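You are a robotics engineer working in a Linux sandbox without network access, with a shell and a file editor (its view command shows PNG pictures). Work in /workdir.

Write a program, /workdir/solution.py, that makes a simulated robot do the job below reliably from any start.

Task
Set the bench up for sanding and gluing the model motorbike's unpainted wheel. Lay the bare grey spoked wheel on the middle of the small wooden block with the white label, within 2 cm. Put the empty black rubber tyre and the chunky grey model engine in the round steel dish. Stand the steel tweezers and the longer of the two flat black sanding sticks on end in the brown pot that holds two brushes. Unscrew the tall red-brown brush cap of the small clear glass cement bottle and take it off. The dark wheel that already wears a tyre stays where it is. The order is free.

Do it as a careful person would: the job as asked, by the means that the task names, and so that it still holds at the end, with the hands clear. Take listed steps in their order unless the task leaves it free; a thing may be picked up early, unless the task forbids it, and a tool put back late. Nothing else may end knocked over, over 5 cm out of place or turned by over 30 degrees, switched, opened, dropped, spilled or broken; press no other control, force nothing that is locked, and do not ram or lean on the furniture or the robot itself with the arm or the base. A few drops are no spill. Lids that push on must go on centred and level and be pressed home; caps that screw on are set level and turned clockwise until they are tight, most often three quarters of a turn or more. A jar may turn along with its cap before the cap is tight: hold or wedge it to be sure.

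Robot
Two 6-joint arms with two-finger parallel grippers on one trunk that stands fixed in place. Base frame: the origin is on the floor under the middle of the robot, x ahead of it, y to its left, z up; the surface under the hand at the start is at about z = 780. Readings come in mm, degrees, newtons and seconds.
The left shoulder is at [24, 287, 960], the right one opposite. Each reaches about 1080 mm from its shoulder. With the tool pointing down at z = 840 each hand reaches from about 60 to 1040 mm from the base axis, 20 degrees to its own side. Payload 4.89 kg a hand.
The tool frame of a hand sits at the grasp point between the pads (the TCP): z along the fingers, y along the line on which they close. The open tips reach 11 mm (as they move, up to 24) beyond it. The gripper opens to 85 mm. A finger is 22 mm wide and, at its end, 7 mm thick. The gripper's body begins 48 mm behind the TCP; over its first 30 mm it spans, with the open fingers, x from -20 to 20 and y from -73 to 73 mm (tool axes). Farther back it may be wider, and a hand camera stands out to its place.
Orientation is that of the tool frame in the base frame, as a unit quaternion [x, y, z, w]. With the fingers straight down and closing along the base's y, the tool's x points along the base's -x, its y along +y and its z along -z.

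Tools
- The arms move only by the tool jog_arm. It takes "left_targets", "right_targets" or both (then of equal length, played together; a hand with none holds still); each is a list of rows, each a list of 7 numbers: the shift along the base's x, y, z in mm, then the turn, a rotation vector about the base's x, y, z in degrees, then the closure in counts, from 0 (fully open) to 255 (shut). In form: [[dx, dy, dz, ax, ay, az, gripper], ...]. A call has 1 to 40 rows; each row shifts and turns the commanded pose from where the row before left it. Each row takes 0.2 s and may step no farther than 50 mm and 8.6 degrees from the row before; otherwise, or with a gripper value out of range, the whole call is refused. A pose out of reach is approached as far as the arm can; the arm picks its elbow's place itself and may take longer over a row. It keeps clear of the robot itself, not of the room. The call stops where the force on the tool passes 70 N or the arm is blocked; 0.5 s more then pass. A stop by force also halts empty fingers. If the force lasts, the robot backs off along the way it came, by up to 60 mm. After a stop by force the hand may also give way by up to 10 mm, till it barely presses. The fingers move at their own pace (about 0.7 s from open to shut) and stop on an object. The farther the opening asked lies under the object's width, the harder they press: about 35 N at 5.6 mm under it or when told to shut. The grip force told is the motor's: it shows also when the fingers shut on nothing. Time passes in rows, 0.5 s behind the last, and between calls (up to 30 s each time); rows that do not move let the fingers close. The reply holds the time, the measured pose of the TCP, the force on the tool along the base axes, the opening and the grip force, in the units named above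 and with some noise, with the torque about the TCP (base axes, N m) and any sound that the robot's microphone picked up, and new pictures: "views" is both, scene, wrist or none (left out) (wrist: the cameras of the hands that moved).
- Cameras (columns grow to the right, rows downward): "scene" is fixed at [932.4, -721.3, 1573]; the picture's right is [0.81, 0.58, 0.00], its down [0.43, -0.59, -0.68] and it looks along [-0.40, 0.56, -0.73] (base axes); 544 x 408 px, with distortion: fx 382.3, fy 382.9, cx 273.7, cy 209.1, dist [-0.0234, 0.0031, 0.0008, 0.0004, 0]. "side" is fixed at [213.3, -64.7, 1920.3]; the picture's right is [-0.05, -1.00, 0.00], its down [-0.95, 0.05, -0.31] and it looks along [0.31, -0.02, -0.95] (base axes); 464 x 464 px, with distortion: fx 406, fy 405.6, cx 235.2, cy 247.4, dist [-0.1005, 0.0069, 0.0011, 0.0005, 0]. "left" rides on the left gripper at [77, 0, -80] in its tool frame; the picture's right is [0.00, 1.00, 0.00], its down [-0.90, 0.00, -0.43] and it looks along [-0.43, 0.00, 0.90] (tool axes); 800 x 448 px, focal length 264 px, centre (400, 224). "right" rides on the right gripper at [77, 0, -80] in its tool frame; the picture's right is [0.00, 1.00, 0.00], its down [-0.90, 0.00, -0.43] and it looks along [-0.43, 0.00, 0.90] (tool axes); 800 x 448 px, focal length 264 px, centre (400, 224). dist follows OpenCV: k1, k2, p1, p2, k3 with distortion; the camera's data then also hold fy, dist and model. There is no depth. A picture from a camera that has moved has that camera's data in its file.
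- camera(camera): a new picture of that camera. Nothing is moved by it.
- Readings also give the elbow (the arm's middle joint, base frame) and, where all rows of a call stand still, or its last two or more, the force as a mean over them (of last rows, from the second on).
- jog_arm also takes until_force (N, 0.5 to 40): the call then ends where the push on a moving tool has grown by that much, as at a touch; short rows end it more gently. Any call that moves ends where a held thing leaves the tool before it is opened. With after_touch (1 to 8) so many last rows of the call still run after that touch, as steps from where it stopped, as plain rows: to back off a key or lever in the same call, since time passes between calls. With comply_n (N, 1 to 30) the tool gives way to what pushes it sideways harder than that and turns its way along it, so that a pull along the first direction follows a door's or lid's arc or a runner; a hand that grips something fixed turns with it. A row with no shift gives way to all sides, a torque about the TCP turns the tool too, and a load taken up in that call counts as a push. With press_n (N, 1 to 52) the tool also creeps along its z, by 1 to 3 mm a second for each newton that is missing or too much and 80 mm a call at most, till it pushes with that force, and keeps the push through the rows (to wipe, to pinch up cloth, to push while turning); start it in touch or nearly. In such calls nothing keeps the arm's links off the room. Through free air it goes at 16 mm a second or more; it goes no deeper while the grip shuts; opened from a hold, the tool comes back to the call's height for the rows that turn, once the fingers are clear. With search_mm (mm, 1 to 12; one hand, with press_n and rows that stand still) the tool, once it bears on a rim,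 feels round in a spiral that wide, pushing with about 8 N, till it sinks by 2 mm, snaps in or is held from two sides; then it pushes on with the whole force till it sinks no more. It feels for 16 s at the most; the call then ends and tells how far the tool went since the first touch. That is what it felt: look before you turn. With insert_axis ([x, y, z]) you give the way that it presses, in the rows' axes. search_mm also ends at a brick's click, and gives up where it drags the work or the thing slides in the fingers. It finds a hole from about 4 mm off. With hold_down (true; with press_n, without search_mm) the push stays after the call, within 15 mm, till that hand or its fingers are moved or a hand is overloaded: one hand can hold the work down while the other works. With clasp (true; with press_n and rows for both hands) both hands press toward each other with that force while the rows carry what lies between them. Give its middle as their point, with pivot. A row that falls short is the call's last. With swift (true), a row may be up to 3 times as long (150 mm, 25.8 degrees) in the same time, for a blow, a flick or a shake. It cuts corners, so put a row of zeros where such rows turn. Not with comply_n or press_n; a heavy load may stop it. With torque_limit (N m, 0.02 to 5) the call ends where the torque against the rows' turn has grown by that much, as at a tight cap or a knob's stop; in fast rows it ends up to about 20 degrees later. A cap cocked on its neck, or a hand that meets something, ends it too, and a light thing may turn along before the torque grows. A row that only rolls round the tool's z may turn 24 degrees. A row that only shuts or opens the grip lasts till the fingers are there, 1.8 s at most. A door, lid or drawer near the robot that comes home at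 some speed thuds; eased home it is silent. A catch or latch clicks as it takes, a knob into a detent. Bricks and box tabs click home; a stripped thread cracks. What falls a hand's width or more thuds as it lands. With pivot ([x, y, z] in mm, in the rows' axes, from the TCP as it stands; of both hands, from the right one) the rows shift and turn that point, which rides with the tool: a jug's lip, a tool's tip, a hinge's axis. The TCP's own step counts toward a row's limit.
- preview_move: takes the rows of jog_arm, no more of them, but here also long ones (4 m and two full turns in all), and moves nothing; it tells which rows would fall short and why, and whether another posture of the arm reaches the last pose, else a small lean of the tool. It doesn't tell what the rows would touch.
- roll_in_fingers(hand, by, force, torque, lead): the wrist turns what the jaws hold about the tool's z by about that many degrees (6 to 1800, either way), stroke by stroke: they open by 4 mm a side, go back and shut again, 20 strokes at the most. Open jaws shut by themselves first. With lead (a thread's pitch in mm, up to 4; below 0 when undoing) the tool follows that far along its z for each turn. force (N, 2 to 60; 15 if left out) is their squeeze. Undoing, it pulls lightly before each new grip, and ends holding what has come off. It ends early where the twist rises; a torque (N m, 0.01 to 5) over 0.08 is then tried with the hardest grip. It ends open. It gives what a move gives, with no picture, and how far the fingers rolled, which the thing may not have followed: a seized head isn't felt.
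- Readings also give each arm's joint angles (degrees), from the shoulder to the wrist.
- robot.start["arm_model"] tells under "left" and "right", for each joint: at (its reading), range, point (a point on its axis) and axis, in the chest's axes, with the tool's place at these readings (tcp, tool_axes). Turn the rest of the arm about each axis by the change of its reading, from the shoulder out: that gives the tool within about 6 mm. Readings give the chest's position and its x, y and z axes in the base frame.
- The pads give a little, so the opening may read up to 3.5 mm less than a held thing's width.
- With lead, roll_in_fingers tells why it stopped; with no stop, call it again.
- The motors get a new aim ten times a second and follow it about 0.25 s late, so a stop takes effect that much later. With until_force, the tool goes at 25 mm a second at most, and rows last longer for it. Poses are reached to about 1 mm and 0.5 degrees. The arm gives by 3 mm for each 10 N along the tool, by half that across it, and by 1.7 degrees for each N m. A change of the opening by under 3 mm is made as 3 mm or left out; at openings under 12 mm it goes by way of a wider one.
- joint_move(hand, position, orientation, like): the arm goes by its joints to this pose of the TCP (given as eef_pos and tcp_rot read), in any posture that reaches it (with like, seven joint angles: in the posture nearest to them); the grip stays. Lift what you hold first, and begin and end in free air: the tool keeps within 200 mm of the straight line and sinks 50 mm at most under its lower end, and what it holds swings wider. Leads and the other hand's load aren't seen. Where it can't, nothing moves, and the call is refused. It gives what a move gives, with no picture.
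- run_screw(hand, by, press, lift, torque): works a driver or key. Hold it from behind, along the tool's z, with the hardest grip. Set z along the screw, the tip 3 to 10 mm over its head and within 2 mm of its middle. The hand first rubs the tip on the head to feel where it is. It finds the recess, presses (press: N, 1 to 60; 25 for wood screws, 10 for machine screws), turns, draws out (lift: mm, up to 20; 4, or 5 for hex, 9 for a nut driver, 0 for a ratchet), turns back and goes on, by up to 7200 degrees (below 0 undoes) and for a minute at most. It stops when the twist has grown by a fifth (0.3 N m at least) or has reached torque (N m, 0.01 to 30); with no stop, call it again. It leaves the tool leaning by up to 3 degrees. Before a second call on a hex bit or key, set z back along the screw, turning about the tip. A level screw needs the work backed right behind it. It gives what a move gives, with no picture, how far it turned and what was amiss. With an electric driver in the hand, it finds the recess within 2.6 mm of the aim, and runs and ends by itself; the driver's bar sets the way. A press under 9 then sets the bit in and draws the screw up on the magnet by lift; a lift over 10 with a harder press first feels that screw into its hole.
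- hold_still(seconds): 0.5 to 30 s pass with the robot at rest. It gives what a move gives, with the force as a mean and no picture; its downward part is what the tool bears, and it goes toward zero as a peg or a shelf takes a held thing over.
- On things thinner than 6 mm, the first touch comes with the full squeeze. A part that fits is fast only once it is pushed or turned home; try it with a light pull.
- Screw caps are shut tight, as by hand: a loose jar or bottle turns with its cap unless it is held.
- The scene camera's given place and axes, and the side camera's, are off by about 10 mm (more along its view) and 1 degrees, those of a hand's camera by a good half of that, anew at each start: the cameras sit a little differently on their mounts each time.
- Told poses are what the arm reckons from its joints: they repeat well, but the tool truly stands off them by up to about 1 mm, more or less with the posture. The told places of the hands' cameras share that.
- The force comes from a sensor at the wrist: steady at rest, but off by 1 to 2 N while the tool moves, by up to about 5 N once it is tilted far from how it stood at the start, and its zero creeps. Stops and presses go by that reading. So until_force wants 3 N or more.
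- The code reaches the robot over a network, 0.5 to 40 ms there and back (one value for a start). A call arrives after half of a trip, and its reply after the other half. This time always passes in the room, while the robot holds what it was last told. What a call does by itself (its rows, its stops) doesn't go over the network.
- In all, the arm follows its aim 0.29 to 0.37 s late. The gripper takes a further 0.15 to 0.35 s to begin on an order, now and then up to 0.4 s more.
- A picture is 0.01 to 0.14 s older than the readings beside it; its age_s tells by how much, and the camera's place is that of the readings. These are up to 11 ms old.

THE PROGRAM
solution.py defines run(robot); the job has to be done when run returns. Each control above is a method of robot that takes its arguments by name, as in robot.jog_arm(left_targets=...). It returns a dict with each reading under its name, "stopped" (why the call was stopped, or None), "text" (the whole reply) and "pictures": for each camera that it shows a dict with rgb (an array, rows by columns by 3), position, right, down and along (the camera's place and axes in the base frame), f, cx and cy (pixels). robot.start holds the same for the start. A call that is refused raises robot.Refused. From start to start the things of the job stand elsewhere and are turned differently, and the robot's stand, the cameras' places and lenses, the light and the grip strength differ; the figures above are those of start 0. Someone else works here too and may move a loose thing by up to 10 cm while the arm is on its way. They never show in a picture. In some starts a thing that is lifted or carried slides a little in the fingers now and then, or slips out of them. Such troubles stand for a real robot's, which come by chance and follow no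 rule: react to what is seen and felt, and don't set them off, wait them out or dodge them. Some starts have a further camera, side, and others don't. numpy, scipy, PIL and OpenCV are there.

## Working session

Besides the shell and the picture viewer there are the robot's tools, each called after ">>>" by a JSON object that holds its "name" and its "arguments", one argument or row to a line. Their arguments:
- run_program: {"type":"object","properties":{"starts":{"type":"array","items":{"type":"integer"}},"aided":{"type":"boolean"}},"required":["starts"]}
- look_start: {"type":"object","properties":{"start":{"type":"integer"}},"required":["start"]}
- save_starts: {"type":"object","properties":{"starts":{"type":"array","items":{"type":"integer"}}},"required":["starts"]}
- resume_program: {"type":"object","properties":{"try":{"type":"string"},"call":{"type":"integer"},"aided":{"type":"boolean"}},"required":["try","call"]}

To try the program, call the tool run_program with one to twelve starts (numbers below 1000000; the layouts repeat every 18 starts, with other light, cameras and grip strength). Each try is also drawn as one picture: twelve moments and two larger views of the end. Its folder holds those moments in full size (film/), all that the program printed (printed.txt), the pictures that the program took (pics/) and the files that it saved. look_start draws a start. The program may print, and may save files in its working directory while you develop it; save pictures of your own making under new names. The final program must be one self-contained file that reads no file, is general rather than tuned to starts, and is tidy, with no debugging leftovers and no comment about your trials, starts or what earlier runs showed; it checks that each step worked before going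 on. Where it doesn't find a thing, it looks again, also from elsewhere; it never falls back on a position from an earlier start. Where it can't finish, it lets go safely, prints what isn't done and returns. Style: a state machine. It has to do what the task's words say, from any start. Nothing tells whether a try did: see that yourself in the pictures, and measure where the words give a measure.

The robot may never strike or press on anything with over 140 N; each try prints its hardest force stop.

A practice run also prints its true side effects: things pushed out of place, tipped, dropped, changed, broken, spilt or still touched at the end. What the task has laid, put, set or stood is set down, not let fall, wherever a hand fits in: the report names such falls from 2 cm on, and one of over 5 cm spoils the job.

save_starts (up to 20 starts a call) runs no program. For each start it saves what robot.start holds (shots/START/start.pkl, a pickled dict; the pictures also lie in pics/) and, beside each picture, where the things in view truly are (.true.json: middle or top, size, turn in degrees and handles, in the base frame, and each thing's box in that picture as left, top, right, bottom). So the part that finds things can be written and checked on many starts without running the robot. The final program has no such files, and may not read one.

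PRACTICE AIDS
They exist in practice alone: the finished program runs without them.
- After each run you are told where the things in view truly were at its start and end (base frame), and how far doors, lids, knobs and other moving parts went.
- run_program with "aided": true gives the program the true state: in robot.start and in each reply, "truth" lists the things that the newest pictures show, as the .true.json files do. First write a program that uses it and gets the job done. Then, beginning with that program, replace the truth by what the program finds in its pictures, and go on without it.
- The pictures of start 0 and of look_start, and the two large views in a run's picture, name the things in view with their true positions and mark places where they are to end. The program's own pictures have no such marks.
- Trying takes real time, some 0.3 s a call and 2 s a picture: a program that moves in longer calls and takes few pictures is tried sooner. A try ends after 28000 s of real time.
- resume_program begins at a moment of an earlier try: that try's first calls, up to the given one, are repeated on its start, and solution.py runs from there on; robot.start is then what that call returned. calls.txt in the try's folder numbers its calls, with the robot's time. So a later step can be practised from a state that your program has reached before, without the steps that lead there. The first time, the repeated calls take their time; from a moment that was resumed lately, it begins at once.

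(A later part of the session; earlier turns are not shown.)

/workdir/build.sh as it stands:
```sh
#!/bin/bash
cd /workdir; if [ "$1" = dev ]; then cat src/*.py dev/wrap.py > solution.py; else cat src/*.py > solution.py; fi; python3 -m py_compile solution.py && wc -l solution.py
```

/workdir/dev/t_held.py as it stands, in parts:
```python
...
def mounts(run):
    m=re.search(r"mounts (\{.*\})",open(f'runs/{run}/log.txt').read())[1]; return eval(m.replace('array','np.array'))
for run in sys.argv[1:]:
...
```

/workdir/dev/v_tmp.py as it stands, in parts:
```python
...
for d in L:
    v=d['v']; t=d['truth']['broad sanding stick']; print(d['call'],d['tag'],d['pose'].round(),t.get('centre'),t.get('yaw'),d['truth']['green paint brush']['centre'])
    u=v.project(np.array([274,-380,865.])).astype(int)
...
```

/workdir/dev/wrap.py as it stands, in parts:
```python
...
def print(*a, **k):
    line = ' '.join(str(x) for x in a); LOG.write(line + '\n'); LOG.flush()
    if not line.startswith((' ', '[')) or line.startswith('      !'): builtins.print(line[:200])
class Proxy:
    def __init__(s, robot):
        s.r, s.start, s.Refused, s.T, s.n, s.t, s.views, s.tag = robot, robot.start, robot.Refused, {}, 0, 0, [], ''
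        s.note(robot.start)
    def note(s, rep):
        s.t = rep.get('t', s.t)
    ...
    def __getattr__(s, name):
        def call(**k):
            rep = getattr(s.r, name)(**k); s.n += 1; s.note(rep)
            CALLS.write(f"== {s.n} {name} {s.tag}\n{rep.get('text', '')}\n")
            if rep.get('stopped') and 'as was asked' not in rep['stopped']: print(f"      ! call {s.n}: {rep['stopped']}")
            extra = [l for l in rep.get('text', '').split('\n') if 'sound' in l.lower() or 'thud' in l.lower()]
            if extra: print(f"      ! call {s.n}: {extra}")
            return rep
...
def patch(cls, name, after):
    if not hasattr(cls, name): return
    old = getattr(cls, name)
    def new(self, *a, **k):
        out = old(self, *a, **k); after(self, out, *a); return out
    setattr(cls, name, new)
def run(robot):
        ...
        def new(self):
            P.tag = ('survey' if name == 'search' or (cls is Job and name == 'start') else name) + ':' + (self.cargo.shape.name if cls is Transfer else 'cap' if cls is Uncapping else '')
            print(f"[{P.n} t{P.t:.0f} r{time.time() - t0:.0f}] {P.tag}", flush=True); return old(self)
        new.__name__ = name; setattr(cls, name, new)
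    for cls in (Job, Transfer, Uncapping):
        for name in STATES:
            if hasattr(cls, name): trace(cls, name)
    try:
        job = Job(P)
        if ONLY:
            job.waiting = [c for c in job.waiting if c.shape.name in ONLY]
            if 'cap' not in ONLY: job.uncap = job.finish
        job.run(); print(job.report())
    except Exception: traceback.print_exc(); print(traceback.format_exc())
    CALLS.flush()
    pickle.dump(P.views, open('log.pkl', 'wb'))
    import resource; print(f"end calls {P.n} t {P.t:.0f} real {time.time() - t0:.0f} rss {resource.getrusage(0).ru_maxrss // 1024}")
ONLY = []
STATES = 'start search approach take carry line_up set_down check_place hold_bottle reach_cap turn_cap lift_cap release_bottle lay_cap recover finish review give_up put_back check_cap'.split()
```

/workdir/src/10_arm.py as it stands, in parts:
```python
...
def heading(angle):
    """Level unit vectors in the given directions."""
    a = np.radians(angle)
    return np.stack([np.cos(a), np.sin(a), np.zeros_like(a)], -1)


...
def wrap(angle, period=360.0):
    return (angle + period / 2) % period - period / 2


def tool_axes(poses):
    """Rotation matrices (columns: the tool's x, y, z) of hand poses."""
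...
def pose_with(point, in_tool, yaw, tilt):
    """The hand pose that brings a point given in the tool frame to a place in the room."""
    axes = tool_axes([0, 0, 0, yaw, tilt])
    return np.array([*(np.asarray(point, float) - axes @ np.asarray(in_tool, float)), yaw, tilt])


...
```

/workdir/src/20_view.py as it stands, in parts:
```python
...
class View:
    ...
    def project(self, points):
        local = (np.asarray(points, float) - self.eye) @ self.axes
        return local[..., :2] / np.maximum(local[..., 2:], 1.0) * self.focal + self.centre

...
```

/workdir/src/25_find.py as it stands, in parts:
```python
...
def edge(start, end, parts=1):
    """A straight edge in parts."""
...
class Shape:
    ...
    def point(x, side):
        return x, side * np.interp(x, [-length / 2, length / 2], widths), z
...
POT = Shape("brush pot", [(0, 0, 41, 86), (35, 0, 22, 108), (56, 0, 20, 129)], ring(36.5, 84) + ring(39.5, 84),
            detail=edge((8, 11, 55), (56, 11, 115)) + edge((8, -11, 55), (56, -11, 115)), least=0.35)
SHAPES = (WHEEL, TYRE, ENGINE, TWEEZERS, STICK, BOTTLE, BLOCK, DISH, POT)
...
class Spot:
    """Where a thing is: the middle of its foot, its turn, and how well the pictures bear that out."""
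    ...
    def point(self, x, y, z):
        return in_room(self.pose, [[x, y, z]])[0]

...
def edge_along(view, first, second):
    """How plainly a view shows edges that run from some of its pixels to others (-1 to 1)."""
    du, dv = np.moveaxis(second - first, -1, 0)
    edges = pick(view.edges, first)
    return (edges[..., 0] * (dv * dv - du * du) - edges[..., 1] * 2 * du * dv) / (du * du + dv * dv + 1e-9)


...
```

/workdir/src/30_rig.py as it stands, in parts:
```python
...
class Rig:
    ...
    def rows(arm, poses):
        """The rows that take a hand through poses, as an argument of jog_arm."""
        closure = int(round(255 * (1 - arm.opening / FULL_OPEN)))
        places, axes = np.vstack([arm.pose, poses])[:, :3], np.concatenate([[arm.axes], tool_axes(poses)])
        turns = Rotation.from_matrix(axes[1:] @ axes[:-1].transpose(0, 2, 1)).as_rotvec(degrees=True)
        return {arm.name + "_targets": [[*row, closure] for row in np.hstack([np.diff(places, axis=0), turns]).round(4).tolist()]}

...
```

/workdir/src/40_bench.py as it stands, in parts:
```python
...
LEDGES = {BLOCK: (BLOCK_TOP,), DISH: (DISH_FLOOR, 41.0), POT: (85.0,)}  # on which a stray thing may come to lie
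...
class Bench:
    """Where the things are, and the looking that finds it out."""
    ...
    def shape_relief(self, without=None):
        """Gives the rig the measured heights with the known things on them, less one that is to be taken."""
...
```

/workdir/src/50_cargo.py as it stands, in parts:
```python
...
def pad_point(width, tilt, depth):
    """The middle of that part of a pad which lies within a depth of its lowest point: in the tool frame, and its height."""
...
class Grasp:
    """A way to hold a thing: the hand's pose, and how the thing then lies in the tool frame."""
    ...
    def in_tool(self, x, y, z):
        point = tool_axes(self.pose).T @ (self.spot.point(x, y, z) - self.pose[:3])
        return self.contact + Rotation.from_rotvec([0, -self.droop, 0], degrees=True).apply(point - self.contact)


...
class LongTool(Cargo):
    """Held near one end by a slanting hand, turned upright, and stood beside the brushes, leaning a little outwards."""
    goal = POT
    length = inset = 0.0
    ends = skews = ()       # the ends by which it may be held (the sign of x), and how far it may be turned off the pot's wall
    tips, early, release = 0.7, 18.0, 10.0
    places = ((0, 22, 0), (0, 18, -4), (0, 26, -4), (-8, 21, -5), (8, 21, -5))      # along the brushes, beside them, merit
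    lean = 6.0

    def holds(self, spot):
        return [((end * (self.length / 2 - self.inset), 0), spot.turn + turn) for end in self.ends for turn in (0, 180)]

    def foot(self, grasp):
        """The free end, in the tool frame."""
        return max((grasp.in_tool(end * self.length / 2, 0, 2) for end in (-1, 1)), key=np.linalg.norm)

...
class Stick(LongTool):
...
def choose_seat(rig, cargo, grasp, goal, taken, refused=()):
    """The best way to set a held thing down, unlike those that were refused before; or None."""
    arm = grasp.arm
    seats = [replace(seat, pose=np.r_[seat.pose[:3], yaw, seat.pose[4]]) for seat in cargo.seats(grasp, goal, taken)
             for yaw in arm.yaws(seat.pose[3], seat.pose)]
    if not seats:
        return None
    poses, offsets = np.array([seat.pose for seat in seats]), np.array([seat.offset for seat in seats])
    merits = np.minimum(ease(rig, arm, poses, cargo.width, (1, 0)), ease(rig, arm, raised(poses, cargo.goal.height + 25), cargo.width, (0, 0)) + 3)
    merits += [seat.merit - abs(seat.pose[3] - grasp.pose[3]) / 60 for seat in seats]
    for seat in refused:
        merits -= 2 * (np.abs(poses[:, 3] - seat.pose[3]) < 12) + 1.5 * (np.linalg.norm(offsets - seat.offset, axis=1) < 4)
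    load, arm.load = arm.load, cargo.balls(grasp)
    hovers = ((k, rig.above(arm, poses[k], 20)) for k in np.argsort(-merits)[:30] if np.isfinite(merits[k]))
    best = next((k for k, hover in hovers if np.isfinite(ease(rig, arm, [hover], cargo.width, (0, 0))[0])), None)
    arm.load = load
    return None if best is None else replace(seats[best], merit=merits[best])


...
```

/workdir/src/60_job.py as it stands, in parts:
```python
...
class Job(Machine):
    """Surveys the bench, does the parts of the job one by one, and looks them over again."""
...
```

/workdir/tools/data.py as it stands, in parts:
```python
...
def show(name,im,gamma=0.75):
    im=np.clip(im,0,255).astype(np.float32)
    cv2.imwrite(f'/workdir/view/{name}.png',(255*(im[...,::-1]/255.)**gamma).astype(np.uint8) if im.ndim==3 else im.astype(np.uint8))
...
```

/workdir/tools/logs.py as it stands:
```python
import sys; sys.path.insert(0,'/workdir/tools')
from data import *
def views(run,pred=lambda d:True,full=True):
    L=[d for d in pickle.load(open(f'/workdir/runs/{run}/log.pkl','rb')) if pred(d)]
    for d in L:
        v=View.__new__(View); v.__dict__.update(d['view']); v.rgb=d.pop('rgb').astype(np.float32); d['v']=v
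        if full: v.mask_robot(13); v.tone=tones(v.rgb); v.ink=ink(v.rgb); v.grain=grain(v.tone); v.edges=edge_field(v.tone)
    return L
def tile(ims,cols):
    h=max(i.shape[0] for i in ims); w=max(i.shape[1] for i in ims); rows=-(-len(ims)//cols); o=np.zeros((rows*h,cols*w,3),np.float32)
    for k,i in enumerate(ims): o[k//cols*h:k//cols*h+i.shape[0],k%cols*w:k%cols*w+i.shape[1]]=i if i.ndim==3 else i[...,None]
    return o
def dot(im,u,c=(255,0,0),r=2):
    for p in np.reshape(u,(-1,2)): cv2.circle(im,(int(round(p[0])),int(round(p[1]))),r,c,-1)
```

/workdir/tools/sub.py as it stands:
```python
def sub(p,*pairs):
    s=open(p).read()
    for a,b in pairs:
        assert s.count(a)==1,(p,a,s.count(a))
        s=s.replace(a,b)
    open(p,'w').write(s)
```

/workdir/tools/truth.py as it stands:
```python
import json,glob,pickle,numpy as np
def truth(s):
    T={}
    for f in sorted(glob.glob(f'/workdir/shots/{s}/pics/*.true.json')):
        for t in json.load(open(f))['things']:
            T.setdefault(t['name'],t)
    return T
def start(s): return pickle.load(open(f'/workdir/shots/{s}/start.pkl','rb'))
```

```bash
cd /workdir && ls dev; cat tools/data.py | head -15; cat dev/t_droop*.py 2>/dev/null | head -60
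```

```text
base.py
collect.py
e1.py
e10.py
e11.py
e2.py
e3.py
e4.py
e5.py
e6.py
e7.py
e8.py
e9.py
m3.npy
old_25_find.py
t_acc.py
t_arm.py
t_cal.py
t_cal2.py
t_cal3.py
t_cal4.py
t_check.py
t_d2.py
t_d3.py
t_d4.py
t_d5.py
t_d6.py
t_dbg.py
t_end.py
t_find.py
t_held.py
t_lamp.py
t_lamp2.py
t_lean.py
t_plan.py
t_plan2.py
t_prev.py
t_ring.py
t_slide.py
t_slide2.py
t_sw2.py
t_sw3.py
t_sw4.py
t_sw5.py
t_sweep.py
t_tyre.py
v_after.py
v_clut.py
v_eng.py
v_held.py
v_lamp.py
v_obj.py
v_obj2.py
v_pot.py
v_relief.py
v_sur.py
v_tag.py
v_tmp.py
v_track.py
v_tyre.py
v_wheel.py
vis0.py
wrap.py
import sys,pickle,glob,os,time; sys.path.insert(0,'/workdir/tools')
from truth import *
def source(*parts):
    return ''.join(open(f).read() for f in sorted(glob.glob('/workdir/src/*.py')) if not parts or os.path.basename(f)[:2] in parts)
exec(source())
def load(run):
    d=pickle.load(open(f'/workdir/runs/{run}/views.pkl','rb')); out={}
    for k,vs in d['views'].items():
        out[k]=[]
        for s in vs:
            v=View.__new__(View); v.__dict__.update(s); v.rgb=v.rgb.astype(np.float32); out[k].append(v)
    return out,d['mounts']
def show(name,im,gamma=0.75):
    im=np.clip(im,0,255).astype(np.float32)
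    cv2.imwrite(f'/workdir/view/{name}.png',(255*(im[...,::-1]/255.)**gamma).astype(np.uint8) if im.ndim==3 else im.astype(np.uint8))
```

```bash
cd /workdir && cat > dev/t_droop.py <<'E'
import sys; sys.path.insert(0,'/workdir/tools')
from logs import *
import re
c=Stick(); ims=[]
for run in sys.argv[1:]:
    log=open(f'runs/{run}/log.txt').read()
    for d in views(run,lambda d:d['tag']=='line_up:sanding stick'):
        view,pose=d['v'],d['pose']
        # tilt of the last grasp before this call
        pre=log[:log.index(f"[{d['call']-1} t")] if f"[{d['call']-1} t" in log else log
        tilt=float(re.findall(r'grasp \w+ \[(.*?)\]',pre)[-1].split()[-1])
        spot=Spot(np.array([700,0,783.]),0.0); contact,height=pad_point(c.width,tilt,c.depth)
        gs=[Grasp(None,pose_with(spot.point(e*(c.length/2-c.inset),0,c.tips+height),contact,0,tilt),spot,contact) for e in (-1,1)]
        grasp=[g for g in gs if c.foot(g)[2]>g.contact[2]][0]
        t=np.array(d['truth']['broad sanding stick']['centre']); tt=tool_axes(pose).T@(t-pose[:3])
        nom=grasp.in_tool(0,0,2); ang=lambda p: np.degrees(np.arctan2(*(p-contact)[::2]))
        def pixels(points): return view.project(pose[:3] + points @ tool_axes(pose).T)
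        shares = np.arange(0.3, 1.6, 0.005)
        axis = grasp.contact + (c.foot(grasp) - grasp.contact) * shares[:, None]
        shifts = np.array([near + (far - near) * shares for near in np.arange(-3, 3.1, 0.5) for far in near + np.arange(-5, 5.1, 0.5)])
        support = 0
        for side in (-c.width / 2, c.width / 2):
            lines = pixels(axis + (side + shifts)[..., None] * [0, 1, 0])
            support = support + np.cumsum(edge_along(view, lines[:, :-1], lines[:, 1:]) - 0.35, 1).max(0)
        angles = np.arange(-12, 25, 0.5)
        feet = pixels(np.array([c.foot(replace(grasp, droop=a)) for a in angles]))
        scores = np.interp(-feet[:, 1], -pixels(axis)[1:, 1], support) - 0.1 * np.abs(angles)
        print(run,d['call'],tilt,f"true {ang(nom)-ang(tt):.1f} len {np.linalg.norm(tt-contact)-np.linalg.norm(nom-contact):.1f} est {angles[np.argmax(scores)]} s {scores.max():.0f}", scores[::6].round())
        im=view.rgb.copy(); dot(im,feet[::8],r=1); dot(im,feet[np.argmax(scores)],(0,255,0),1); ims.append(im[:300,300:500])
show('a',tile(ims,8))
E
python3 dev/t_droop.py 020_start101 020_start103 020_start106 024_start110 024_start111 024_start112 025_start113 025_start114 025_start115
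```

```text
020_start101 398 -40.0 true -1.5 len -0.4 est -1.0 s 167 [144. 154. 157. 165. 166. 158. 154. 157. 157. 154. 143. 134. 125.]
020_start103 318 -40.0 true 2.1 len -0.0 est 2.5 s 191 [152. 164. 177. 185. 189. 190. 177. 163. 149. 136. 125. 113. 101.]
020_start103 321 -40.0 true 3.4 len 0.0 est 3.5 s 180 [139. 148. 156. 168. 177. 180. 175. 161. 148. 135. 123. 112. 101.]
020_start106 317 -30.0 true 0.4 len 2.3 est -1.5 s 57 [49. 48. 50. 55. 56. 53. 52. 50. 49. 49. 46. 44. 41.]
024_start110 320 -30.0 true 0.4 len 0.1 est -10.5 s 192 [190. 191. 190. 190. 188. 184. 179. 175. 174. 166. 155. 144. 134.]
024_start111 335 -30.0 true 1.8 len 0.4 est -1.0 s 175 [150. 160. 166. 171. 174. 170. 166. 164. 168. 162. 150. 139. 128.]
024_start112 316 -30.0 true -1.0 len 3.1 est -10.0 s 175 [174. 175. 173. 173. 169. 167. 163. 160. 156. 153. 149. 142. 135.]
025_start113 374 -30.0 true -6.4 len -0.1 est -10.5 s 199 [198. 199. 198. 194. 187. 183. 181. 180. 178. 169. 157. 146. 135.]
025_start113 394 -30.0 true -5.3 len -0.6 est -6.0 s 190 [183. 188. 190. 189. 189. 186. 183. 181. 179. 168. 156. 145. 134.]
025_start113 414 -30.0 true -5.6 len 1.0 est -12.0 s 172 [172. 169. 168. 159. 156. 153. 148. 145. 142. 136. 125. 114. 102.]
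025_start113 434 -30.0 true -2.1 len -0.8 est -3.0 s 193 [188. 187. 187. 193. 189. 183. 182. 182. 180. 170. 158. 147. 136.]
025_start114 346 -30.0 true 2.2 len 0.9 est 0.0 s 222 [193. 206. 213. 218. 222. 220. 209. 197. 185. 174. 163. 152. 141.]
025_start115 455 -30.0 true 2.1 len 0.4 est 0.0 s 180 [151. 164. 168. 173. 180. 173. 167. 164. 161. 159. 147. 137. 126.]
025_start115 463 -30.0 true -0.0 len 0.2 est -1.0 s 184 [164. 174. 179. 181. 182. 175. 172. 172. 168. 163. 153. 143. 133.]
```

View /workdir/view/a.png

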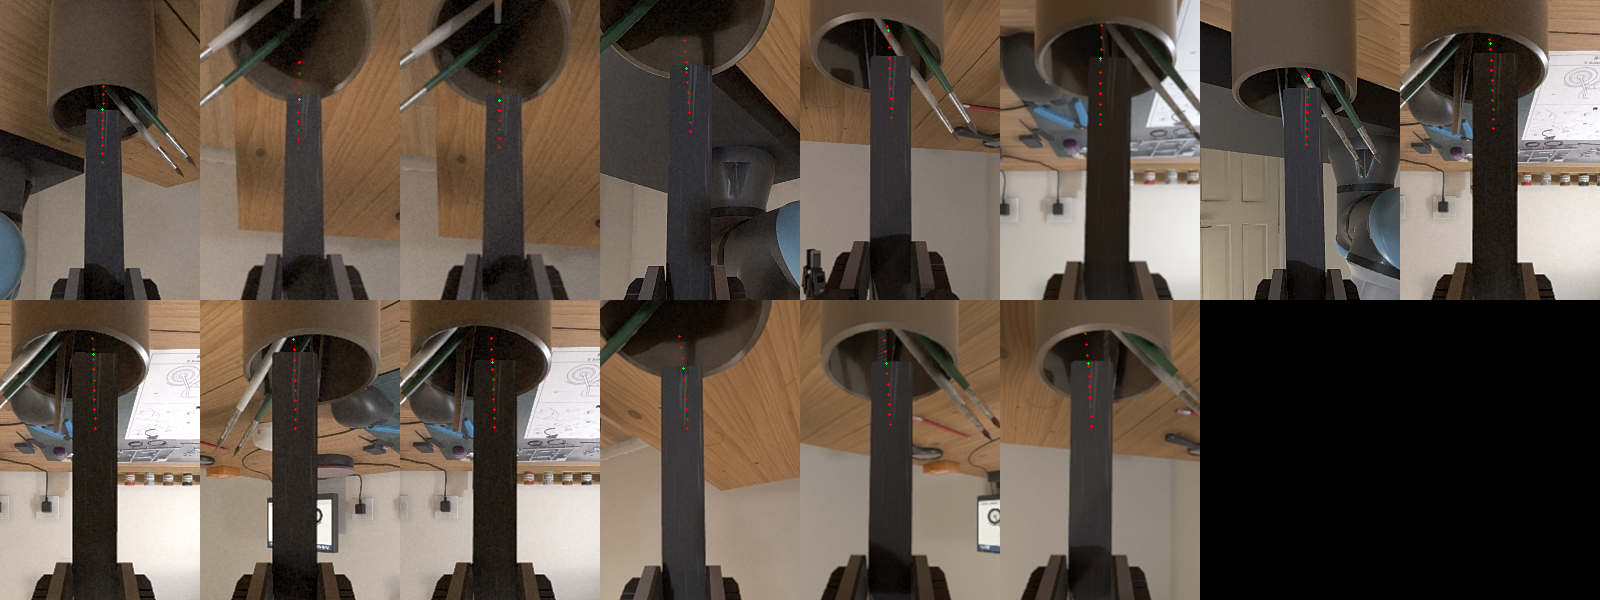

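```bash
cd /workdir && cat > /tmp/e.py <<'E'
import sys; sys.path.insert(0,'/workdir/tools')
from sub import sub
sub('src/25_find.py',("edge((8, -11, 55), (56, -11, 115)), least=0.35)","edge((8, -11, 55), (56, -11, 115)), least=0.29)"))
sub('src/50_cargo.py',
 ("places = ((0, 22, 0), (0, 18, -4), (0, 26, -4), (-8, 21, -5), (8, 21, -5))      # along the brushes, beside them, merit",
  "places = ((0, 22, 0), (0, 18, -3), (0, 26, -5), (-8, 21, -5), (8, 21, -5), (0, 14, -6))     # along the brushes, beside them, merit"),
 ("+ 1.5 * (np.linalg.norm(offsets - seat.offset, axis=1) < 4)","+ 4 * (np.linalg.norm(offsets - seat.offset, axis=1) < 3)"))
sub('dev/wrap.py',
 ("            rep = getattr(s.r, name)(**k); s.n += 1; s.note(rep)\n",
  """            drop = name == 'jog_arm' and s.armed and s.tag.split(':')[0] in ('carry', 'lay_cap') and s.holder() + '_targets' in k and len(k[s.holder() + '_targets']) > 6
            if drop:
                key = s.holder() + '_targets'; rows = [list(r) for r in k[key]]; at = int(RNG.integers(2, len(rows) - 1)); rows = rows[:at + 1]
                for r in rows[max(at - 1, 0):]: r[6] = max(r[6] - 55, 0)
                k = {key: rows}; s.armed = False; print(f"      DROP at row {at}")
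            rep = getattr(s.r, name)(**k); s.n += 1; s.note(rep)
            if drop: rep['stopped'] = 'the held thing left the tool (injected)'
"""),
 ("        s.note(robot.start)\n","        s.note(robot.start); s.armed = False\n"),
 ("        job = Job(P)\n","""        job = Job(P); P.holder = lambda: 'left' if len(job.rig.left.load) else 'right'
        drops, moves = dict(DROPS), dict(MOVES)
        def arm_drop(name):
            P.armed = drops.get(name, 0) > 0; drops[name] = drops.get(name, 0) - 1
        patch(Transfer, 'take', lambda j, out: arm_drop(j.cargo.shape.name))
        patch(Uncapping, 'release_bottle', lambda j, out: arm_drop('cap'))
        old_locate = Bench.locate
        def locate(b, shape):
            spot = old_locate(b, shape); due = moves.get(shape.name, 0) > 0 and (shape not in LEDGES or P.tag.startswith('carry'))
            if due:
                moves[shape.name] -= 1; shift = RNG.uniform(25, 100) * heading(RNG.uniform(0, 360)); spot.at = spot.at + shift; b.shape_relief(); print(f"      MOVE {shape.name} {shift}")
            return spot
        Bench.locate = locate
"""),
 ("ONLY = []\n","ONLY = ['wheel', 'engine', 'tyre']\nDROPS = {'wheel': 1, 'engine': 2, 'tyre': 1}\nMOVES = {}\nRNG = np.random.default_rng()\n"))
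E
python3 /tmp/e.py && ./build.sh dev
```

```text
1872 solution.py
```

>>> {"name": "run_program", "arguments": {
  "starts": [116,117,118],
  "aided": true
}}

```text
start 116: the program ran to its end; ended at 405 s after 346 calls; force stops 0; side effects: none; picture: runs/026_start116/film.png
truly, at the start (base frame, mm): grey spoked wheel middle [640.0, -73.0, 788.0], turned -142.0 degrees; wooden display base middle [546.0, 179.0, 789.0], turned -107.0 degrees; black rubber tyre middle [887.0, 122.0, 790.0]; dish top [439.0, -46.0, 794.0], turned 69.0 degrees; grey model engine middle [750.0, 54.0, 796.0], turned 33.0 degrees; steel tweezers middle [797.0, -86.0, 788.0], turned 50.0 degrees; brush pot middle [362.0, -297.0, 822.0], turned -83.0 degrees; broad sanding stick middle [902.0, -300.0, 785.0], turned -154.0 degrees; glass cement bottle middle [929.0, -188.0, 806.0], turned -94.0 degrees; green paint brush middle [375.0, -312.0, 848.0], turned 8.0 degrees; timer dial middle [675.0, -385.0, 828.0], turned to 0.0 degrees (shut 0.0, open 355.0); white paint brush middle [353.0, -315.0, 848.0], turned 7.0 degrees; kitchen timer middle [675.0, -385.0, 797.0], turned -90.0 degrees; black computer mouse middle [730.0, -269.0, 801.0], turned -87.0 degrees; left mouse button middle [753.0, -251.0, 810.0], turned to -0.0 degrees (shut 0.0, open 2.0); right mouse button middle [756.0, -285.0, 810.0], turned to -0.0 degrees (shut 0.0, open 2.0)
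truly, at the end (base frame, mm): grey spoked wheel middle [545.0, 181.0, 803.0], turned -153.0 degrees; wooden display base middle [546.0, 179.0, 789.0], turned -107.0 degrees; black rubber tyre middle [442.0, -53.0, 814.0]; dish top [439.0, -45.0, 794.0], turned 70.0 degrees; grey model engine middle [428.0, -36.0, 807.0], turned 56.0 degrees; steel tweezers middle [796.0, -87.0, 788.0], turned 49.0 degrees; brush pot middle [362.0, -297.0, 822.0], turned -83.0 degrees; broad sanding stick middle [902.0, -300.0, 785.0], turned -154.0 degrees; glass cement bottle middle [929.0, -188.0, 806.0], turned -94.0 degrees; white paint brush middle [353.0, -315.0, 848.0], turned 7.0 degrees; green paint brush middle [375.0, -312.0, 848.0], turned 8.0 degrees
truly, parts that move: timer dial turns from 0 (shut) to 355 (open) degrees: 0 at the start, 0 to 0 on the way, 0 at the end; left mouse button turns from 0 (shut) to 2 (open) degrees: -0 at the start, -0 to -0 on the way, -0 at the end; right mouse button turns from 0 (shut) to 2 (open) degrees: -0 at the start, -0 to -0 on the way, -0 at the end; lamp head turns from -25 (shut) to 45 (open) degrees: 0 at the start, 0 to 0 on the way, 0 at the end; tweezer leg turns from 0 (shut) to 6 (open) degrees: -0 at the start, -0 to -0 on the way, -0 at the end; scroll wheel turns from 0 (shut) to 360 (open) degrees: 0 at the start, 0 to 0 on the way, 0 at the end
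      ! call 107: the held thing left the tool (injected)
carry: the left hand was stopped: the held thing left the tool (injected)
      ! call 194: the held thing left the tool (injected)
carry: the right hand was stopped: the held thing left the tool (injected)
      ! call 223: the held thing left the tool (injected)
carry: the right hand was stopped: the held thing left the tool (injected)
      ! call 298: the held thing left the tool (injected)
carry: the left hand was stopped: the held thing left the tool (injected)
Not done: the tweezers is not at the brush pot; the sanding stick is not at the brush pot; the cap is not off the bottle
end calls 346 t 404 real 902 rss 633

start 117: the program ran to its end; ended at 847 s after 750 calls; force stops 0; side effects: engine tipped; picture: runs/026_start117/film.png
truly, at the start (base frame, mm): grey spoked wheel middle [617.0, 201.0, 791.0], turned 59.0 degrees; wooden display base middle [420.0, 426.0, 789.0], turned -26.0 degrees; black rubber tyre middle [787.0, 272.0, 790.0]; dish top [366.0, 83.0, 794.0], turned -176.0 degrees; grey model engine middle [716.0, 211.0, 796.0], turned 74.0 degrees; steel tweezers middle [679.0, 87.0, 788.0], turned 92.0 degrees; brush pot middle [323.0, -31.0, 822.0], turned -96.0 degrees; broad sanding stick middle [802.0, -150.0, 785.0], turned -154.0 degrees; glass cement bottle middle [829.0, -38.0, 806.0], turned -94.0 degrees; lamp head middle [740.0, 568.0, 1173.0], turned to 0.0 degrees (shut -25.0, open 45.0); timer dial middle [575.0, -235.0, 828.0], turned to 0.0 degrees (shut 0.0, open 355.0); left mouse button middle [653.0, -100.0, 810.0], turned to -0.0 degrees (shut 0.0, open 2.0); right mouse button middle [656.0, -135.0, 810.0], turned to -0.0 degrees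 (shut 0.0, open 2.0); black computer mouse middle [630.0, -119.0, 801.0], turned -87.0 degrees; scroll wheel middle [662.0, -118.0, 802.0], turned to 0.0 degrees (shut 0.0, open 360.0); kitchen timer middle [575.0, -235.0, 797.0], turned -90.0 degrees
truly, at the end (base frame, mm): grey spoked wheel middle [420.0, 427.0, 803.0], turned 65.0 degrees; wooden display base middle [420.0, 426.0, 789.0], turned -26.0 degrees; black rubber tyre middle [395.0, 115.0, 828.0]; dish top [366.0, 83.0, 794.0], turned -176.0 degrees; grey model engine middle [350.0, 90.0, 807.0], turned -17.0 degrees; steel tweezers middle [679.0, 87.0, 788.0], turned 92.0 degrees; brush pot middle [323.0, -31.0, 822.0], turned -96.0 degrees; broad sanding stick middle [802.0, -150.0, 785.0], turned -154.0 degrees; glass cement bottle middle [829.0, -38.0, 806.0], turned -94.0 degrees; wooden stirrer middle [557.0, 705.0, 781.0], turned -88.0 degrees; yellow paint brush middle [592.0, 690.0, 782.0], turned -96.0 degrees; blue paint brush middle [631.0, 715.0, 783.0], turned -85.0 degrees; red paint brush middle [666.0, 705.0, 782.0], turned -92.0 degrees; pencil middle [600.0, -475.0, 784.0], turned -2.0 degrees; lamp head middle [740.0, 568.0, 1173.0], turned to 0.0 degrees (shut -25.0, open 45.0); magnifying glass middle [650.0, -600.0, 789.0], turned -20.0 degrees
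truly, parts that move: lamp head turns from -25 (shut) to 45 (open) degrees: 0 at the start, 0 to 0 on the way, 0 at the end; timer dial turns from 0 (shut) to 355 (open) degrees: 0 at the start, 0 to 0 on the way, 0 at the end; left mouse button turns from 0 (shut) to 2 (open) degrees: -0 at the start, -0 to -0 on the way, -0 at the end; right mouse button turns from 0 (shut) to 2 (open) degrees: -0 at the start, -0 to -0 on the way, -0 at the end; scroll wheel turns from 0 (shut) to 360 (open) degrees: 0 at the start, 0 to 0 on the way, 0 at the end; tweezer leg turns from 0 (shut) to 6 (open) degrees: -0 at the start, -0 to -0 on the way, -0 at the end; nipper handle turns from 0 (shut) to 18 (open) degrees: -0 at the start, -0 to -0 on the way, -0 at the end
      ! call 107: the held thing left the tool (injected)
carry: the left hand was stopped: the held thing left the tool (injected)
      ! call 192: the held thing left the tool (injected)
carry: the left hand was stopped: the held thing left the tool (injected)
      ! call 232: the held thing left the tool (injected)
carry: the left hand was stopped: the held thing left the tool (injected)
check_place: the tyre is not in its place
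start: the tyre is not to be seen
start: the tyre is not to be seen
start: the tyre is not to be seen
start: the tyre is not to be seen
Not done: the tyre is not at the steel dish; the tweezers is not at the brush pot; the sanding stick is not at the brush pot; the cap is not off the bottle
end calls 750 t 847 real 1792 rss 874

start 118: the program ran to its end; ended at 366 s after 307 calls; force stops 0; side effects: none; picture: runs/026_start118/film.png
truly, at the start (base frame, mm): grey spoked wheel middle [780.0, 25.0, 791.0], turned -75.0 degrees; wooden display base middle [335.0, 227.0, 789.0], turned 6.0 degrees; black rubber tyre middle [786.0, 172.0, 790.0]; dish top [358.0, -102.0, 794.0], turned -83.0 degrees; grey model engine middle [608.0, -47.0, 796.0], turned -94.0 degrees; steel tweezers middle [556.0, -60.0, 785.0], turned 112.0 degrees; brush pot middle [433.0, -264.0, 822.0], turned 167.0 degrees; broad sanding stick middle [802.0, -250.0, 785.0], turned -154.0 degrees; glass cement bottle middle [829.0, -138.0, 806.0], turned -94.0 degrees; timer dial middle [575.0, -335.0, 828.0], turned to 0.0 degrees (shut 0.0, open 355.0); kitchen timer middle [575.0, -335.0, 797.0], turned -90.0 degrees; right mouse button middle [656.0, -235.0, 810.0], turned to -0.0 degrees (shut 0.0, open 2.0); left mouse button middle [653.0, -200.0, 810.0], turned to -0.0 degrees (shut 0.0, open 2.0); scroll wheel middle [662.0, -217.0, 802.0], turned to 0.0 degrees (shut 0.0, open 360.0); black computer mouse middle [630.0, -219.0, 801.0], turned -87.0 degrees; green paint brush middle [414.0, -271.0, 848.0], turned -103.0 degrees
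truly, at the end (base frame, mm): grey spoked wheel middle [334.0, 229.0, 803.0], turned -103.0 degrees; wooden display base middle [335.0, 227.0, 789.0], turned 6.0 degrees; black rubber tyre middle [366.0, -93.0, 814.0]; dish top [358.0, -102.0, 794.0], turned -83.0 degrees; grey model engine middle [376.0, -107.0, 807.0], turned -109.0 degrees; steel tweezers middle [556.0, -60.0, 785.0], turned 112.0 degrees; brush pot middle [433.0, -264.0, 822.0], turned 167.0 degrees; broad sanding stick middle [802.0, -250.0, 785.0], turned -154.0 degrees; glass cement bottle middle [829.0, -138.0, 806.0], turned -94.0 degrees; wooden stirrer middle [557.0, 605.0, 781.0], turned -88.0 degrees; yellow paint brush middle [592.0, 591.0, 782.0], turned -96.0 degrees; pencil middle [600.0, -575.0, 784.0], turned -2.0 degrees; blue paint brush middle [631.0, 615.0, 783.0], turned -85.0 degrees; magnifying glass middle [650.0, -700.0, 789.0], turned -20.0 degrees
truly, parts that move: timer dial turns from 0 (shut) to 355 (open) degrees: 0 at the start, 0 to 0 on the way, 0 at the end; right mouse button turns from 0 (shut) to 2 (open) degrees: -0 at the start, -0 to -0 on the way, -0 at the end; left mouse button turns from 0 (shut) to 2 (open) degrees: -0 at the start, -0 to -0 on the way, -0 at the end; scroll wheel turns from 0 (shut) to 360 (open) degrees: 0 at the start, 0 to 0 on the way, 0 at the end; lamp head turns from -25 (shut) to 45 (open) degrees: 0 at the start, 0 to 0 on the way, 0 at the end; tweezer leg turns from 0 (shut) to 6 (open) degrees: -0 at the start, -0 to -0 on the way, -0 at the end; nipper handle turns from 0 (shut) to 18 (open) degrees: -0 at the start, -0 to -0 on the way, -0 at the end
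new: a finger came down on something beside the wheel
      ! call 130: the held thing left the tool (injected)
carry: the right hand was stopped: the held thing left the tool (injected)
      ! call 217: the held thing left the tool (injected)
carry: the left hand was stopped: the held thing left the tool (injected)
      ! call 259: the held thing left the tool (injected)
carry: the right hand was stopped: the held thing left the tool (injected)
Not done: the tweezers is not at the brush pot; the sanding stick is not at the brush pot; the cap is not off the bottle
end calls 307 t 366 real 839 rss 701
```

```bash
cd /workdir; for s in 116 118; do echo == $s; grep -v "line_up\|approach\|check_place\|set_down\|seat \|lamp" runs/026_start$s/log.txt | grep -A9 "DROP\|came down" | cut -c1-200; done; echo == 117;  sed -n '/start:engine/,$p' runs/026_start117/log.txt | cut -c1-200 | head -120
```

```text
== 116
      DROP at row 3
      ~107 grey spoked wheel [640. -73. 802.] -> [639. -73. 788.] yaw -142.0->-139.0
      ! call 107: the held thing left the tool (injected)
carry: the left hand was stopped: the held thing left the tool (injected)
[107 t160 r283] recover:wheel
[109 t162 r285] start:wheel
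      located wooden block [546.3 179.6 780.5] -107 s 0.82 err [0.3 0.6] turn -0
      look wheel at [631.4 -46.5]: [761. -47.]0.46 [631.  83.]0.46 [501. -47.]0.46 [ 631. -177.]0.46 [641. -74.]0.54c [639. -71.]0.41c
      located wheel [640.5 -73.5 780.5] 0 s 0.54 err [ 1.5 -0.5] turn 0
      grasp right [640.5 -73.5 802.1  75.    0. ]
--
      DROP at row 2
      ~194 grey model engine [749.  55. 811.] -> [695.  41. 796.] yaw 33.0->40.0
      ! call 194: the held thing left the tool (injected)
carry: the right hand was stopped: the held thing left the tool (injected)
[194 t247 r488] recover:engine
[196 t250 r490] start:engine
      located steel dish [438.6 -45.6 781.1] 0 s 0.67 err [-0.4  0.4] turn 0
      look engine at [668.8  39. ]: [799.  39.]0.45 [669. 169.]0.45 [539.  39.]0.45 [669. -91.]0.45 [699.  47.]0.63c [699.  47.]0.61c
      located engine [699.   47.3 785. ] 43 s 0.63 err [-0.7  0.7] turn 3
      grasp right [699.   47.3 816.8  42.6   0. ]
--
      DROP at row 8
      ~223 grey model engine [695.  41. 811.] -> [587.  21. 793.] yaw 40.0->35.0
      ! call 223: the held thing left the tool (injected)
carry: the right hand was stopped: the held thing left the tool (injected)
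[223 t276 r556] recover:engine
[225 t277 r558] start:engine
      located steel dish [438.6 -45.6 781.1] 0 s 0.67 err [-0.4  0.4] turn 0
      look engine at [538.    0.8]: [668.   1.]0.45 [538. 131.]0.45 [408.   1.]0.45 [ 538. -129.]0.45 [591.  27.]0.59c [590.  26.]0.46c
      located engine [591.4  27.1 781.4] 37 s 0.59 err [-0.8  0.9] turn 2
      grasp right [591.4  27.1 813.2  36.6   0. ]
--
      DROP at row 6
      ~298 black rubber tyre [886. 122. 802.] -> [788.  66. 790.] yaw None->None
      ! call 298: the held thing left the tool (injected)
carry: the left hand was stopped: the held thing left the tool (injected)
[298 t355 r733] recover:tyre
[300 t357 r737] start:tyre
      located steel dish [438.  -45.1 781.4] 0 s 0.62 err [-1.  -0.1] turn 0
      look tyre at [780.  76.]: [910.  76.]0.50 [780. 206.]0.50 [650.  76.]0.50 [780. -54.]0.50 [789.  66.]0.90c [788.  66.]0.75c
      located tyre [788.9  65.6 782. ] 0 s 0.90 err [ 0.9 -0.4] turn 0
      grasp left [790.   62.6 804.5 -70.  -15. ]
== 118
new: a finger came down on something beside the wheel
[102 t156 r261] recover:wheel
[104 t158 r268] start:wheel
      located wooden block [334.5 227.7 779.6] 6 s 0.88 err [-0.5  0.7] turn -0
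      ~106 tiny black bracket [642.  18. 785.] -> [637.   6. 785.] yaw -93.0->-56.0
      look wheel at [779.3  26. ]: [909.  26.]0.46 [779. 156.]0.46 [649.  26.]0.46 [ 779. -104.]0.46 [837. 300.]0.35 [607. -57.]0.27 [777.  25.]0.64c
      located wheel [776.8  24.6 782.6] 0 s 0.64 err [-0.2 -0.4] turn 0
      grasp right [776.8  24.6 804.2  60.    0. ]
[122 t171 r298] take:wheel
      feel 12.2 at [776.4  25.  801.   59.9   0.2]
--
      DROP at row 20
      ~130 grey spoked wheel [777.  24. 806.] -> [616. 111. 791.] yaw -72.0->-78.0
      ! call 130: the held thing left the tool (injected)
carry: the right hand was stopped: the held thing left the tool (injected)
[130 t184 r348] recover:wheel
[132 t186 r355] start:wheel
      located wooden block [334.5 227.7 779.6] 6 s 0.88 err [-0.5  0.7] turn -0
      look wheel at [567.2 137.9]: [697. 138.]0.46 [567. 268.]0.46 [437. 138.]0.46 [567.   8.]0.46 [616. 111.]0.70c [614. 110.]0.64c
      located wheel [615.7 110.8 782.6] 0 s 0.70 err [-0.3 -0.2] turn 0
      grasp right [615.7 110.8 804.2 105.    0. ]
--
      DROP at row 9
      ~217 grey model engine [608. -47. 810.] -> [ 376. -104.  807.] yaw -94.0->-113.0
      ! call 217: the held thing left the tool (injected)
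carry: the left hand was stopped: the held thing left the tool (injected)
[217 t270 r556] recover:engine
[219 t273 r559] start:engine
      look steel dish at [ 357.6 -103. ]: [ 488. -103.]0.40 [358.  27.]0.40 [ 228. -103.]0.40 [ 358. -233.]0.40 [ 970. -304.]0.18 [906. -19.]0.16 [919. -78.]0.15 [ 358. -101.]0.69c
      located steel dish [ 357.5 -101.   779.9] 0 s 0.69 err [-0.5  1. ] turn 0
      in_place engine True [17. -9. 15.]0.69
[231 t279 r573] start:tyre
--
      DROP at row 6
      ~259 black rubber tyre [786. 173. 801.] -> [662.  85. 790.] yaw None->None
      ! call 259: the held thing left the tool (injected)
carry: the right hand was stopped: the held thing left the tool (injected)
[259 t317 r662] recover:tyre
[261 t319 r667] start:tyre
      located steel dish [ 357.5 -101.   779.9] 0 s 0.69 err [-0.5  1. ] turn 0
      look tyre at [641.1  75.6]: [771.  76.]0.50 [641. 206.]0.50 [511.  76.]0.50 [641. -54.]0.50 [662.  85.]0.94c [661.  84.]0.80c
      located tyre [661.5  84.5 782. ] 0 s 0.94 err [-0.5 -0.5] turn 0
      grasp right [659.5  82.1 804.5  50.   15. ]
== 117
[153 t190 r365] start:engine
      look steel dish at [366.4  82.4]: [ 969. -218.]0.20 [ 954. -218.]0.19 [784. 349.]0.17 [366.  83.]0.69c
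      located steel dish [365.9  83.3 781.1] 0 s 0.69 err [-0.1  0.3] turn 0
      look engine at [715.6 218.9]: [ 902. -106.]0.45 [ 834. -351.]0.35 [ 876. -110.]0.25 [716. 219.]0.64c
      located engine [716.  218.9 783.8] 72 s 0.64 err [-0.8  0.6] turn -2
      grasp left [ 716.   218.9  815.6 -108.5    0. ]
[177 t208 r409] approach:engine
[183 t216 r421] take:engine
      feel 10.3 at [ 716.3  219.5  805.6 -108.3    0.3]
      squeeze 26.4 18.2
      ~190 grey model engine [716. 211. 796.] -> [716. 211. 811.] yaw 75.0->75.0
[190 t228 r450] carry:engine
      located steel dish [365.9  83.3 781.1] 0 s 0.69 err [-0.1  0.3] turn 0
      seat [351.3  78.9 826.9 -50.    0. ] off [-10.7  -9.    0. ] m 10.3
      DROP at row 13
      ~192 grey model engine [716. 211. 811.] -> [350.  90. 807.] yaw 75.0->-17.0
      ! call 192: the held thing left the tool (injected)
carry: the left hand was stopped: the held thing left the tool (injected)
[192 t232 r458] recover:engine
[194 t234 r462] start:engine
[194 t234 r462] check_place:engine
      look steel dish at [365.9  83.3]: [496.  83.]0.40 [366. 213.]0.40 [236.  83.]0.40 [366. -47.]0.40 [ 969. -218.]0.20 [ 954. -218.]0.19 [784. 349.]0.17 [366.  83.]0.69c
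      located steel dish [366.   83.2 781.1] 0 s 0.69 err [0.  0.2] turn 0
      in_place engine True [-2. -0. 14.]0.23
[206 t240 r479] start:tyre
      located steel dish [366.   83.2 781.1] 0 s 0.69 err [0.  0.2] turn 0
      look tyre at [786. 272.]: [832. 392.]0.37 [723. 360.]0.26 [ 604. -120.]0.24 [786. 272.]0.83c
      located tyre [786.4 272.1 783.5] 0 s 0.83 err [-0.6  0.1] turn 0
      grasp left [786.4 272.1 803.9  30.    0. ]
[218 t251 r502] approach:tyre
[224 t257 r513] take:tyre
      feel 10.5 at [787.4 271.7 799.3  30.3  -0.1]
      squeeze 48.0 6.2
      ~230 black rubber tyre [787. 272. 790.] -> [787. 273. 801.] yaw None->None
[230 t265 r550] carry:tyre
      located steel dish [366.   83.2 781.1] 0 s 0.69 err [0.  0.2] turn 0
      seat [371.4  87.7 815.5  40.    0. ] off [5.4 4.5 0. ] m 7.0
      DROP at row 18
      ~232 black rubber tyre [787. 273. 801.] -> [396. 115. 828.] yaw None->None
      ! call 232: the held thing left the tool (injected)
carry: the left hand was stopped: the held thing left the tool (injected)
[232 t270 r574] recover:tyre
[234 t272 r581] start:tyre
[234 t272 r581] check_place:tyre
      look steel dish at [366.   83.2]: [496.  83.]0.40 [366. 213.]0.40 [236.  83.]0.40 [366. -47.]0.40 [ 969. -218.]0.20 [ 954. -218.]0.19 [784. 349.]0.17 [366.  83.]0.59c
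      located steel dish [365.7  83.1 781.1] 0 s 0.59 err [-0.3  0.1] turn 0
      in_place tyre False [35. 33. 38.]0.31
check_place: the tyre is not in its place
[246 t280 r599] recover:tyre
[246 t280 r599] start:tyre
      located steel dish [365.7  83.1 781.1] 0 s 0.59 err [-0.3  0.1] turn 0
      look tyre at [365.7  83.1]: [496.  83.]0.50 [366. 213.]0.50 [236.  83.]0.50 [366. -47.]0.50 [518. 102.]0.49 [388. 232.]0.49
      look tyre at [495.7  83.1]: [366. 213.]0.50 [236.  83.]0.50 [366. -47.]0.50 [388. 232.]0.49 [395. 114.]0.43
      look tyre at [365.7 213.1]: [236.  83.]0.50 [366. -47.]0.50 [395. 114.]0.43
      look tyre at [235.7  83.1]: [366. -47.]0.50 [395. 114.]0.43
      look tyre at [365.7 -46.9]: [395. 114.]0.43
      look tyre at [394.7 113.6]: 
start: the tyre is not to be seen
[318 t329 r708] recover:tyre
[318 t329 r708] survey:tyre
      lamp [ 733.8  565.9 1165.4] true [740.0, 568.0, 1173.0] mounts {'left': array([ 0.8, -0.1,  0.1,  1.1,  2.8,  0.5]), 'right': array([-0.2, -0.4, -0.4,  2.4,  1.5, 10.6])}
      tyre: [395. 113.]0.42 [832. 391.]0.41 [834. 388.]0.33 [722. 359.]0.27 [962.  92.]0.26 [ 604. -121.]0.25 [ 604. -121.]0.24 [425. 415.]0.24 [346.  85.]0.22 [373. 390.]0.19 [348.  72.]0.12 [355. 10
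[374 t404 r873] start:tyre
      located steel dish [365.7  83.1 781.1] 0 s 0.59 err [-0.3  0.1] turn 0
      look tyre at [395.1 112.6]: [832. 391.]0.41 [834. 388.]0.33 [722. 359.]0.27 [962.  92.]0.26 [ 604. -121.]0.25 [ 604. -121.]0.24 [425. 415.]0.24 [373. 390.]0.19
      look tyre at [832.4 391. ]: [722. 359.]0.27 [962.  92.]0.26 [ 604. -121.]0.25 [ 604. -121.]0.24 [425. 415.]0.24 [373. 390.]0.19 [839. 392.]0.44c [841. 394.]0.44c
      look tyre at [722.4 359. ]: [962.  92.]0.26 [ 604. -121.]0.25 [ 604. -121.]0.24 [425. 415.]0.24 [373. 390.]0.19 [841. 396.]0.47 [834. 395.]0.44
      look tyre at [840.9 395.6]: [962.  92.]0.26 [ 604. -121.]0.25 [ 604. -121.]0.24 [425. 415.]0.24 [373. 390.]0.19 [841. 394.]0.44c [840. 393.]0.44c
      look tyre at [961.6  92. ]: [ 604. -121.]0.25 [ 604. -121.]0.24 [425. 415.]0.24 [373. 390.]0.19
      look tyre at [ 603.6 -121. ]: [425. 415.]0.24 [373. 390.]0.19
      look tyre at [425.2 414.6]: 
start: the tyre is not to be seen
[460 t503 r1069] recover:tyre
[460 t503 r1069] survey:tyre
      lamp [ 733.8  565.9 1165.4] true [740.0, 568.0, 1173.0] mounts {'left': array([ 0.8, -0.1,  0.1,  1.1,  2.8,  0.5]), 'right': array([-0.2, -0.4, -0.4,  2.4,  1.5, 10.6])}
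      tyre: [395. 113.]0.47 [834. 388.]0.39 [835. 390.]0.34 [724. 360.]0.29 [ 604. -120.]0.27 [960.  92.]0.26 [954.  96.]0.26 [348.  80.]0.23 [427. 413.]0.22 [373. 390.]0.20 [355.  70.]0.12 [355. 107.
[516 t576 r1232] start:tyre
      located steel dish [365.7  83.1 781.1] 0 s 0.59 err [-0.3  0.1] turn 0
      look tyre at [395.1 112.6]: [834. 388.]0.39 [835. 390.]0.34 [724. 360.]0.29 [ 604. -120.]0.27 [960.  92.]0.26 [954.  96.]0.26 [427. 413.]0.22 [373. 390.]0.20
      look tyre at [834.  387.6]: [724. 360.]0.29 [ 604. -120.]0.27 [960.  92.]0.26 [954.  96.]0.26 [427. 413.]0.22 [373. 390.]0.20 [839. 393.]0.44c [841. 394.]0.43c
      look tyre at [723.6 359.8]: [ 604. -120.]0.27 [960.  92.]0.26 [954.  96.]0.26 [427. 413.]0.22 [373. 390.]0.20 [841. 396.]0.47 [835. 396.]0.47
      look tyre at [840.6 395.9]: [ 604. -120.]0.27 [960.  92.]0.26 [954.  96.]0.26 [427. 413.]0.22 [373. 390.]0.20 [841. 394.]0.46c [838. 392.]0.46c
      look tyre at [ 603.6 -120.4]: [960.  92.]0.26 [954.  96.]0.26 [427. 413.]0.22 [373. 390.]0.20
      look tyre at [960.  92.]: [427. 413.]0.22 [373. 390.]0.20
      look tyre at [427.1 412.7]: 
start: the tyre is not to be seen
[602 t671 r1436] recover:tyre
[602 t671 r1436] survey:tyre
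      lamp [ 733.8  565.9 1165.4] true [740.0, 568.0, 1173.0] mounts {'left': array([ 0.8, -0.1,  0.1,  1.1,  2.8,  0.5]), 'right': array([-0.2, -0.4, -0.4,  2.4,  1.5, 10.6])}
      tyre: [395. 114.]0.42 [836. 394.]0.39 [834. 388.]0.38 [724. 360.]0.31 [ 603. -120.]0.27 [ 604. -121.]0.25 [960.  92.]0.23 [348.  81.]0.22 [425. 415.]0.21 [373. 392.]0.21 [354.  71.]0.11 [383.  5
[658 t745 r1593] start:tyre
      located steel dish [365.7  83.1 781.1] 0 s 0.59 err [-0.3  0.1] turn 0
      look tyre at [395.3 113.6]: [836. 394.]0.39 [834. 388.]0.38 [724. 360.]0.31 [ 603. -120.]0.27 [ 604. -121.]0.25 [960.  92.]0.23 [425. 415.]0.21 [373. 392.]0.21
      look tyre at [836.2 393.6]: [724. 360.]0.31 [ 603. -120.]0.27 [ 604. -121.]0.25 [960.  92.]0.23 [425. 415.]0.21 [373. 392.]0.21 [839. 393.]0.43c [841. 394.]0.42c
      look tyre at [724.  360.4]: [ 603. -120.]0.27 [ 604. -121.]0.25 [960.  92.]0.23 [425. 415.]0.21 [373. 392.]0.21 [841. 396.]0.48 [829. 396.]0.45
      look tyre at [841.  395.5]: [ 603. -120.]0.27 [ 604. -121.]0.25 [960.  92.]0.23 [425. 415.]0.21 [373. 392.]0.21 [838. 392.]0.46c [841. 394.]0.45c
      look tyre at [ 603.4 -120. ]: [960.  92.]0.23 [425. 415.]0.21 [373. 392.]0.21
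      look tyre at [960.4  92.4]: [425. 415.]0.21 [373. 392.]0.21
      look tyre at [424.8 414.6]: 
start: the tyre is not to be seen
[744 t840 r1780] give_up:tyre
[748 t844 r1787] finish:
Not done: the tyre is not at the steel dish; the tweezers is not at the brush pot; the sanding stick is not at the brush pot; the cap is not off the bottle
end calls 750 t 847 real 1792 rss 874
```

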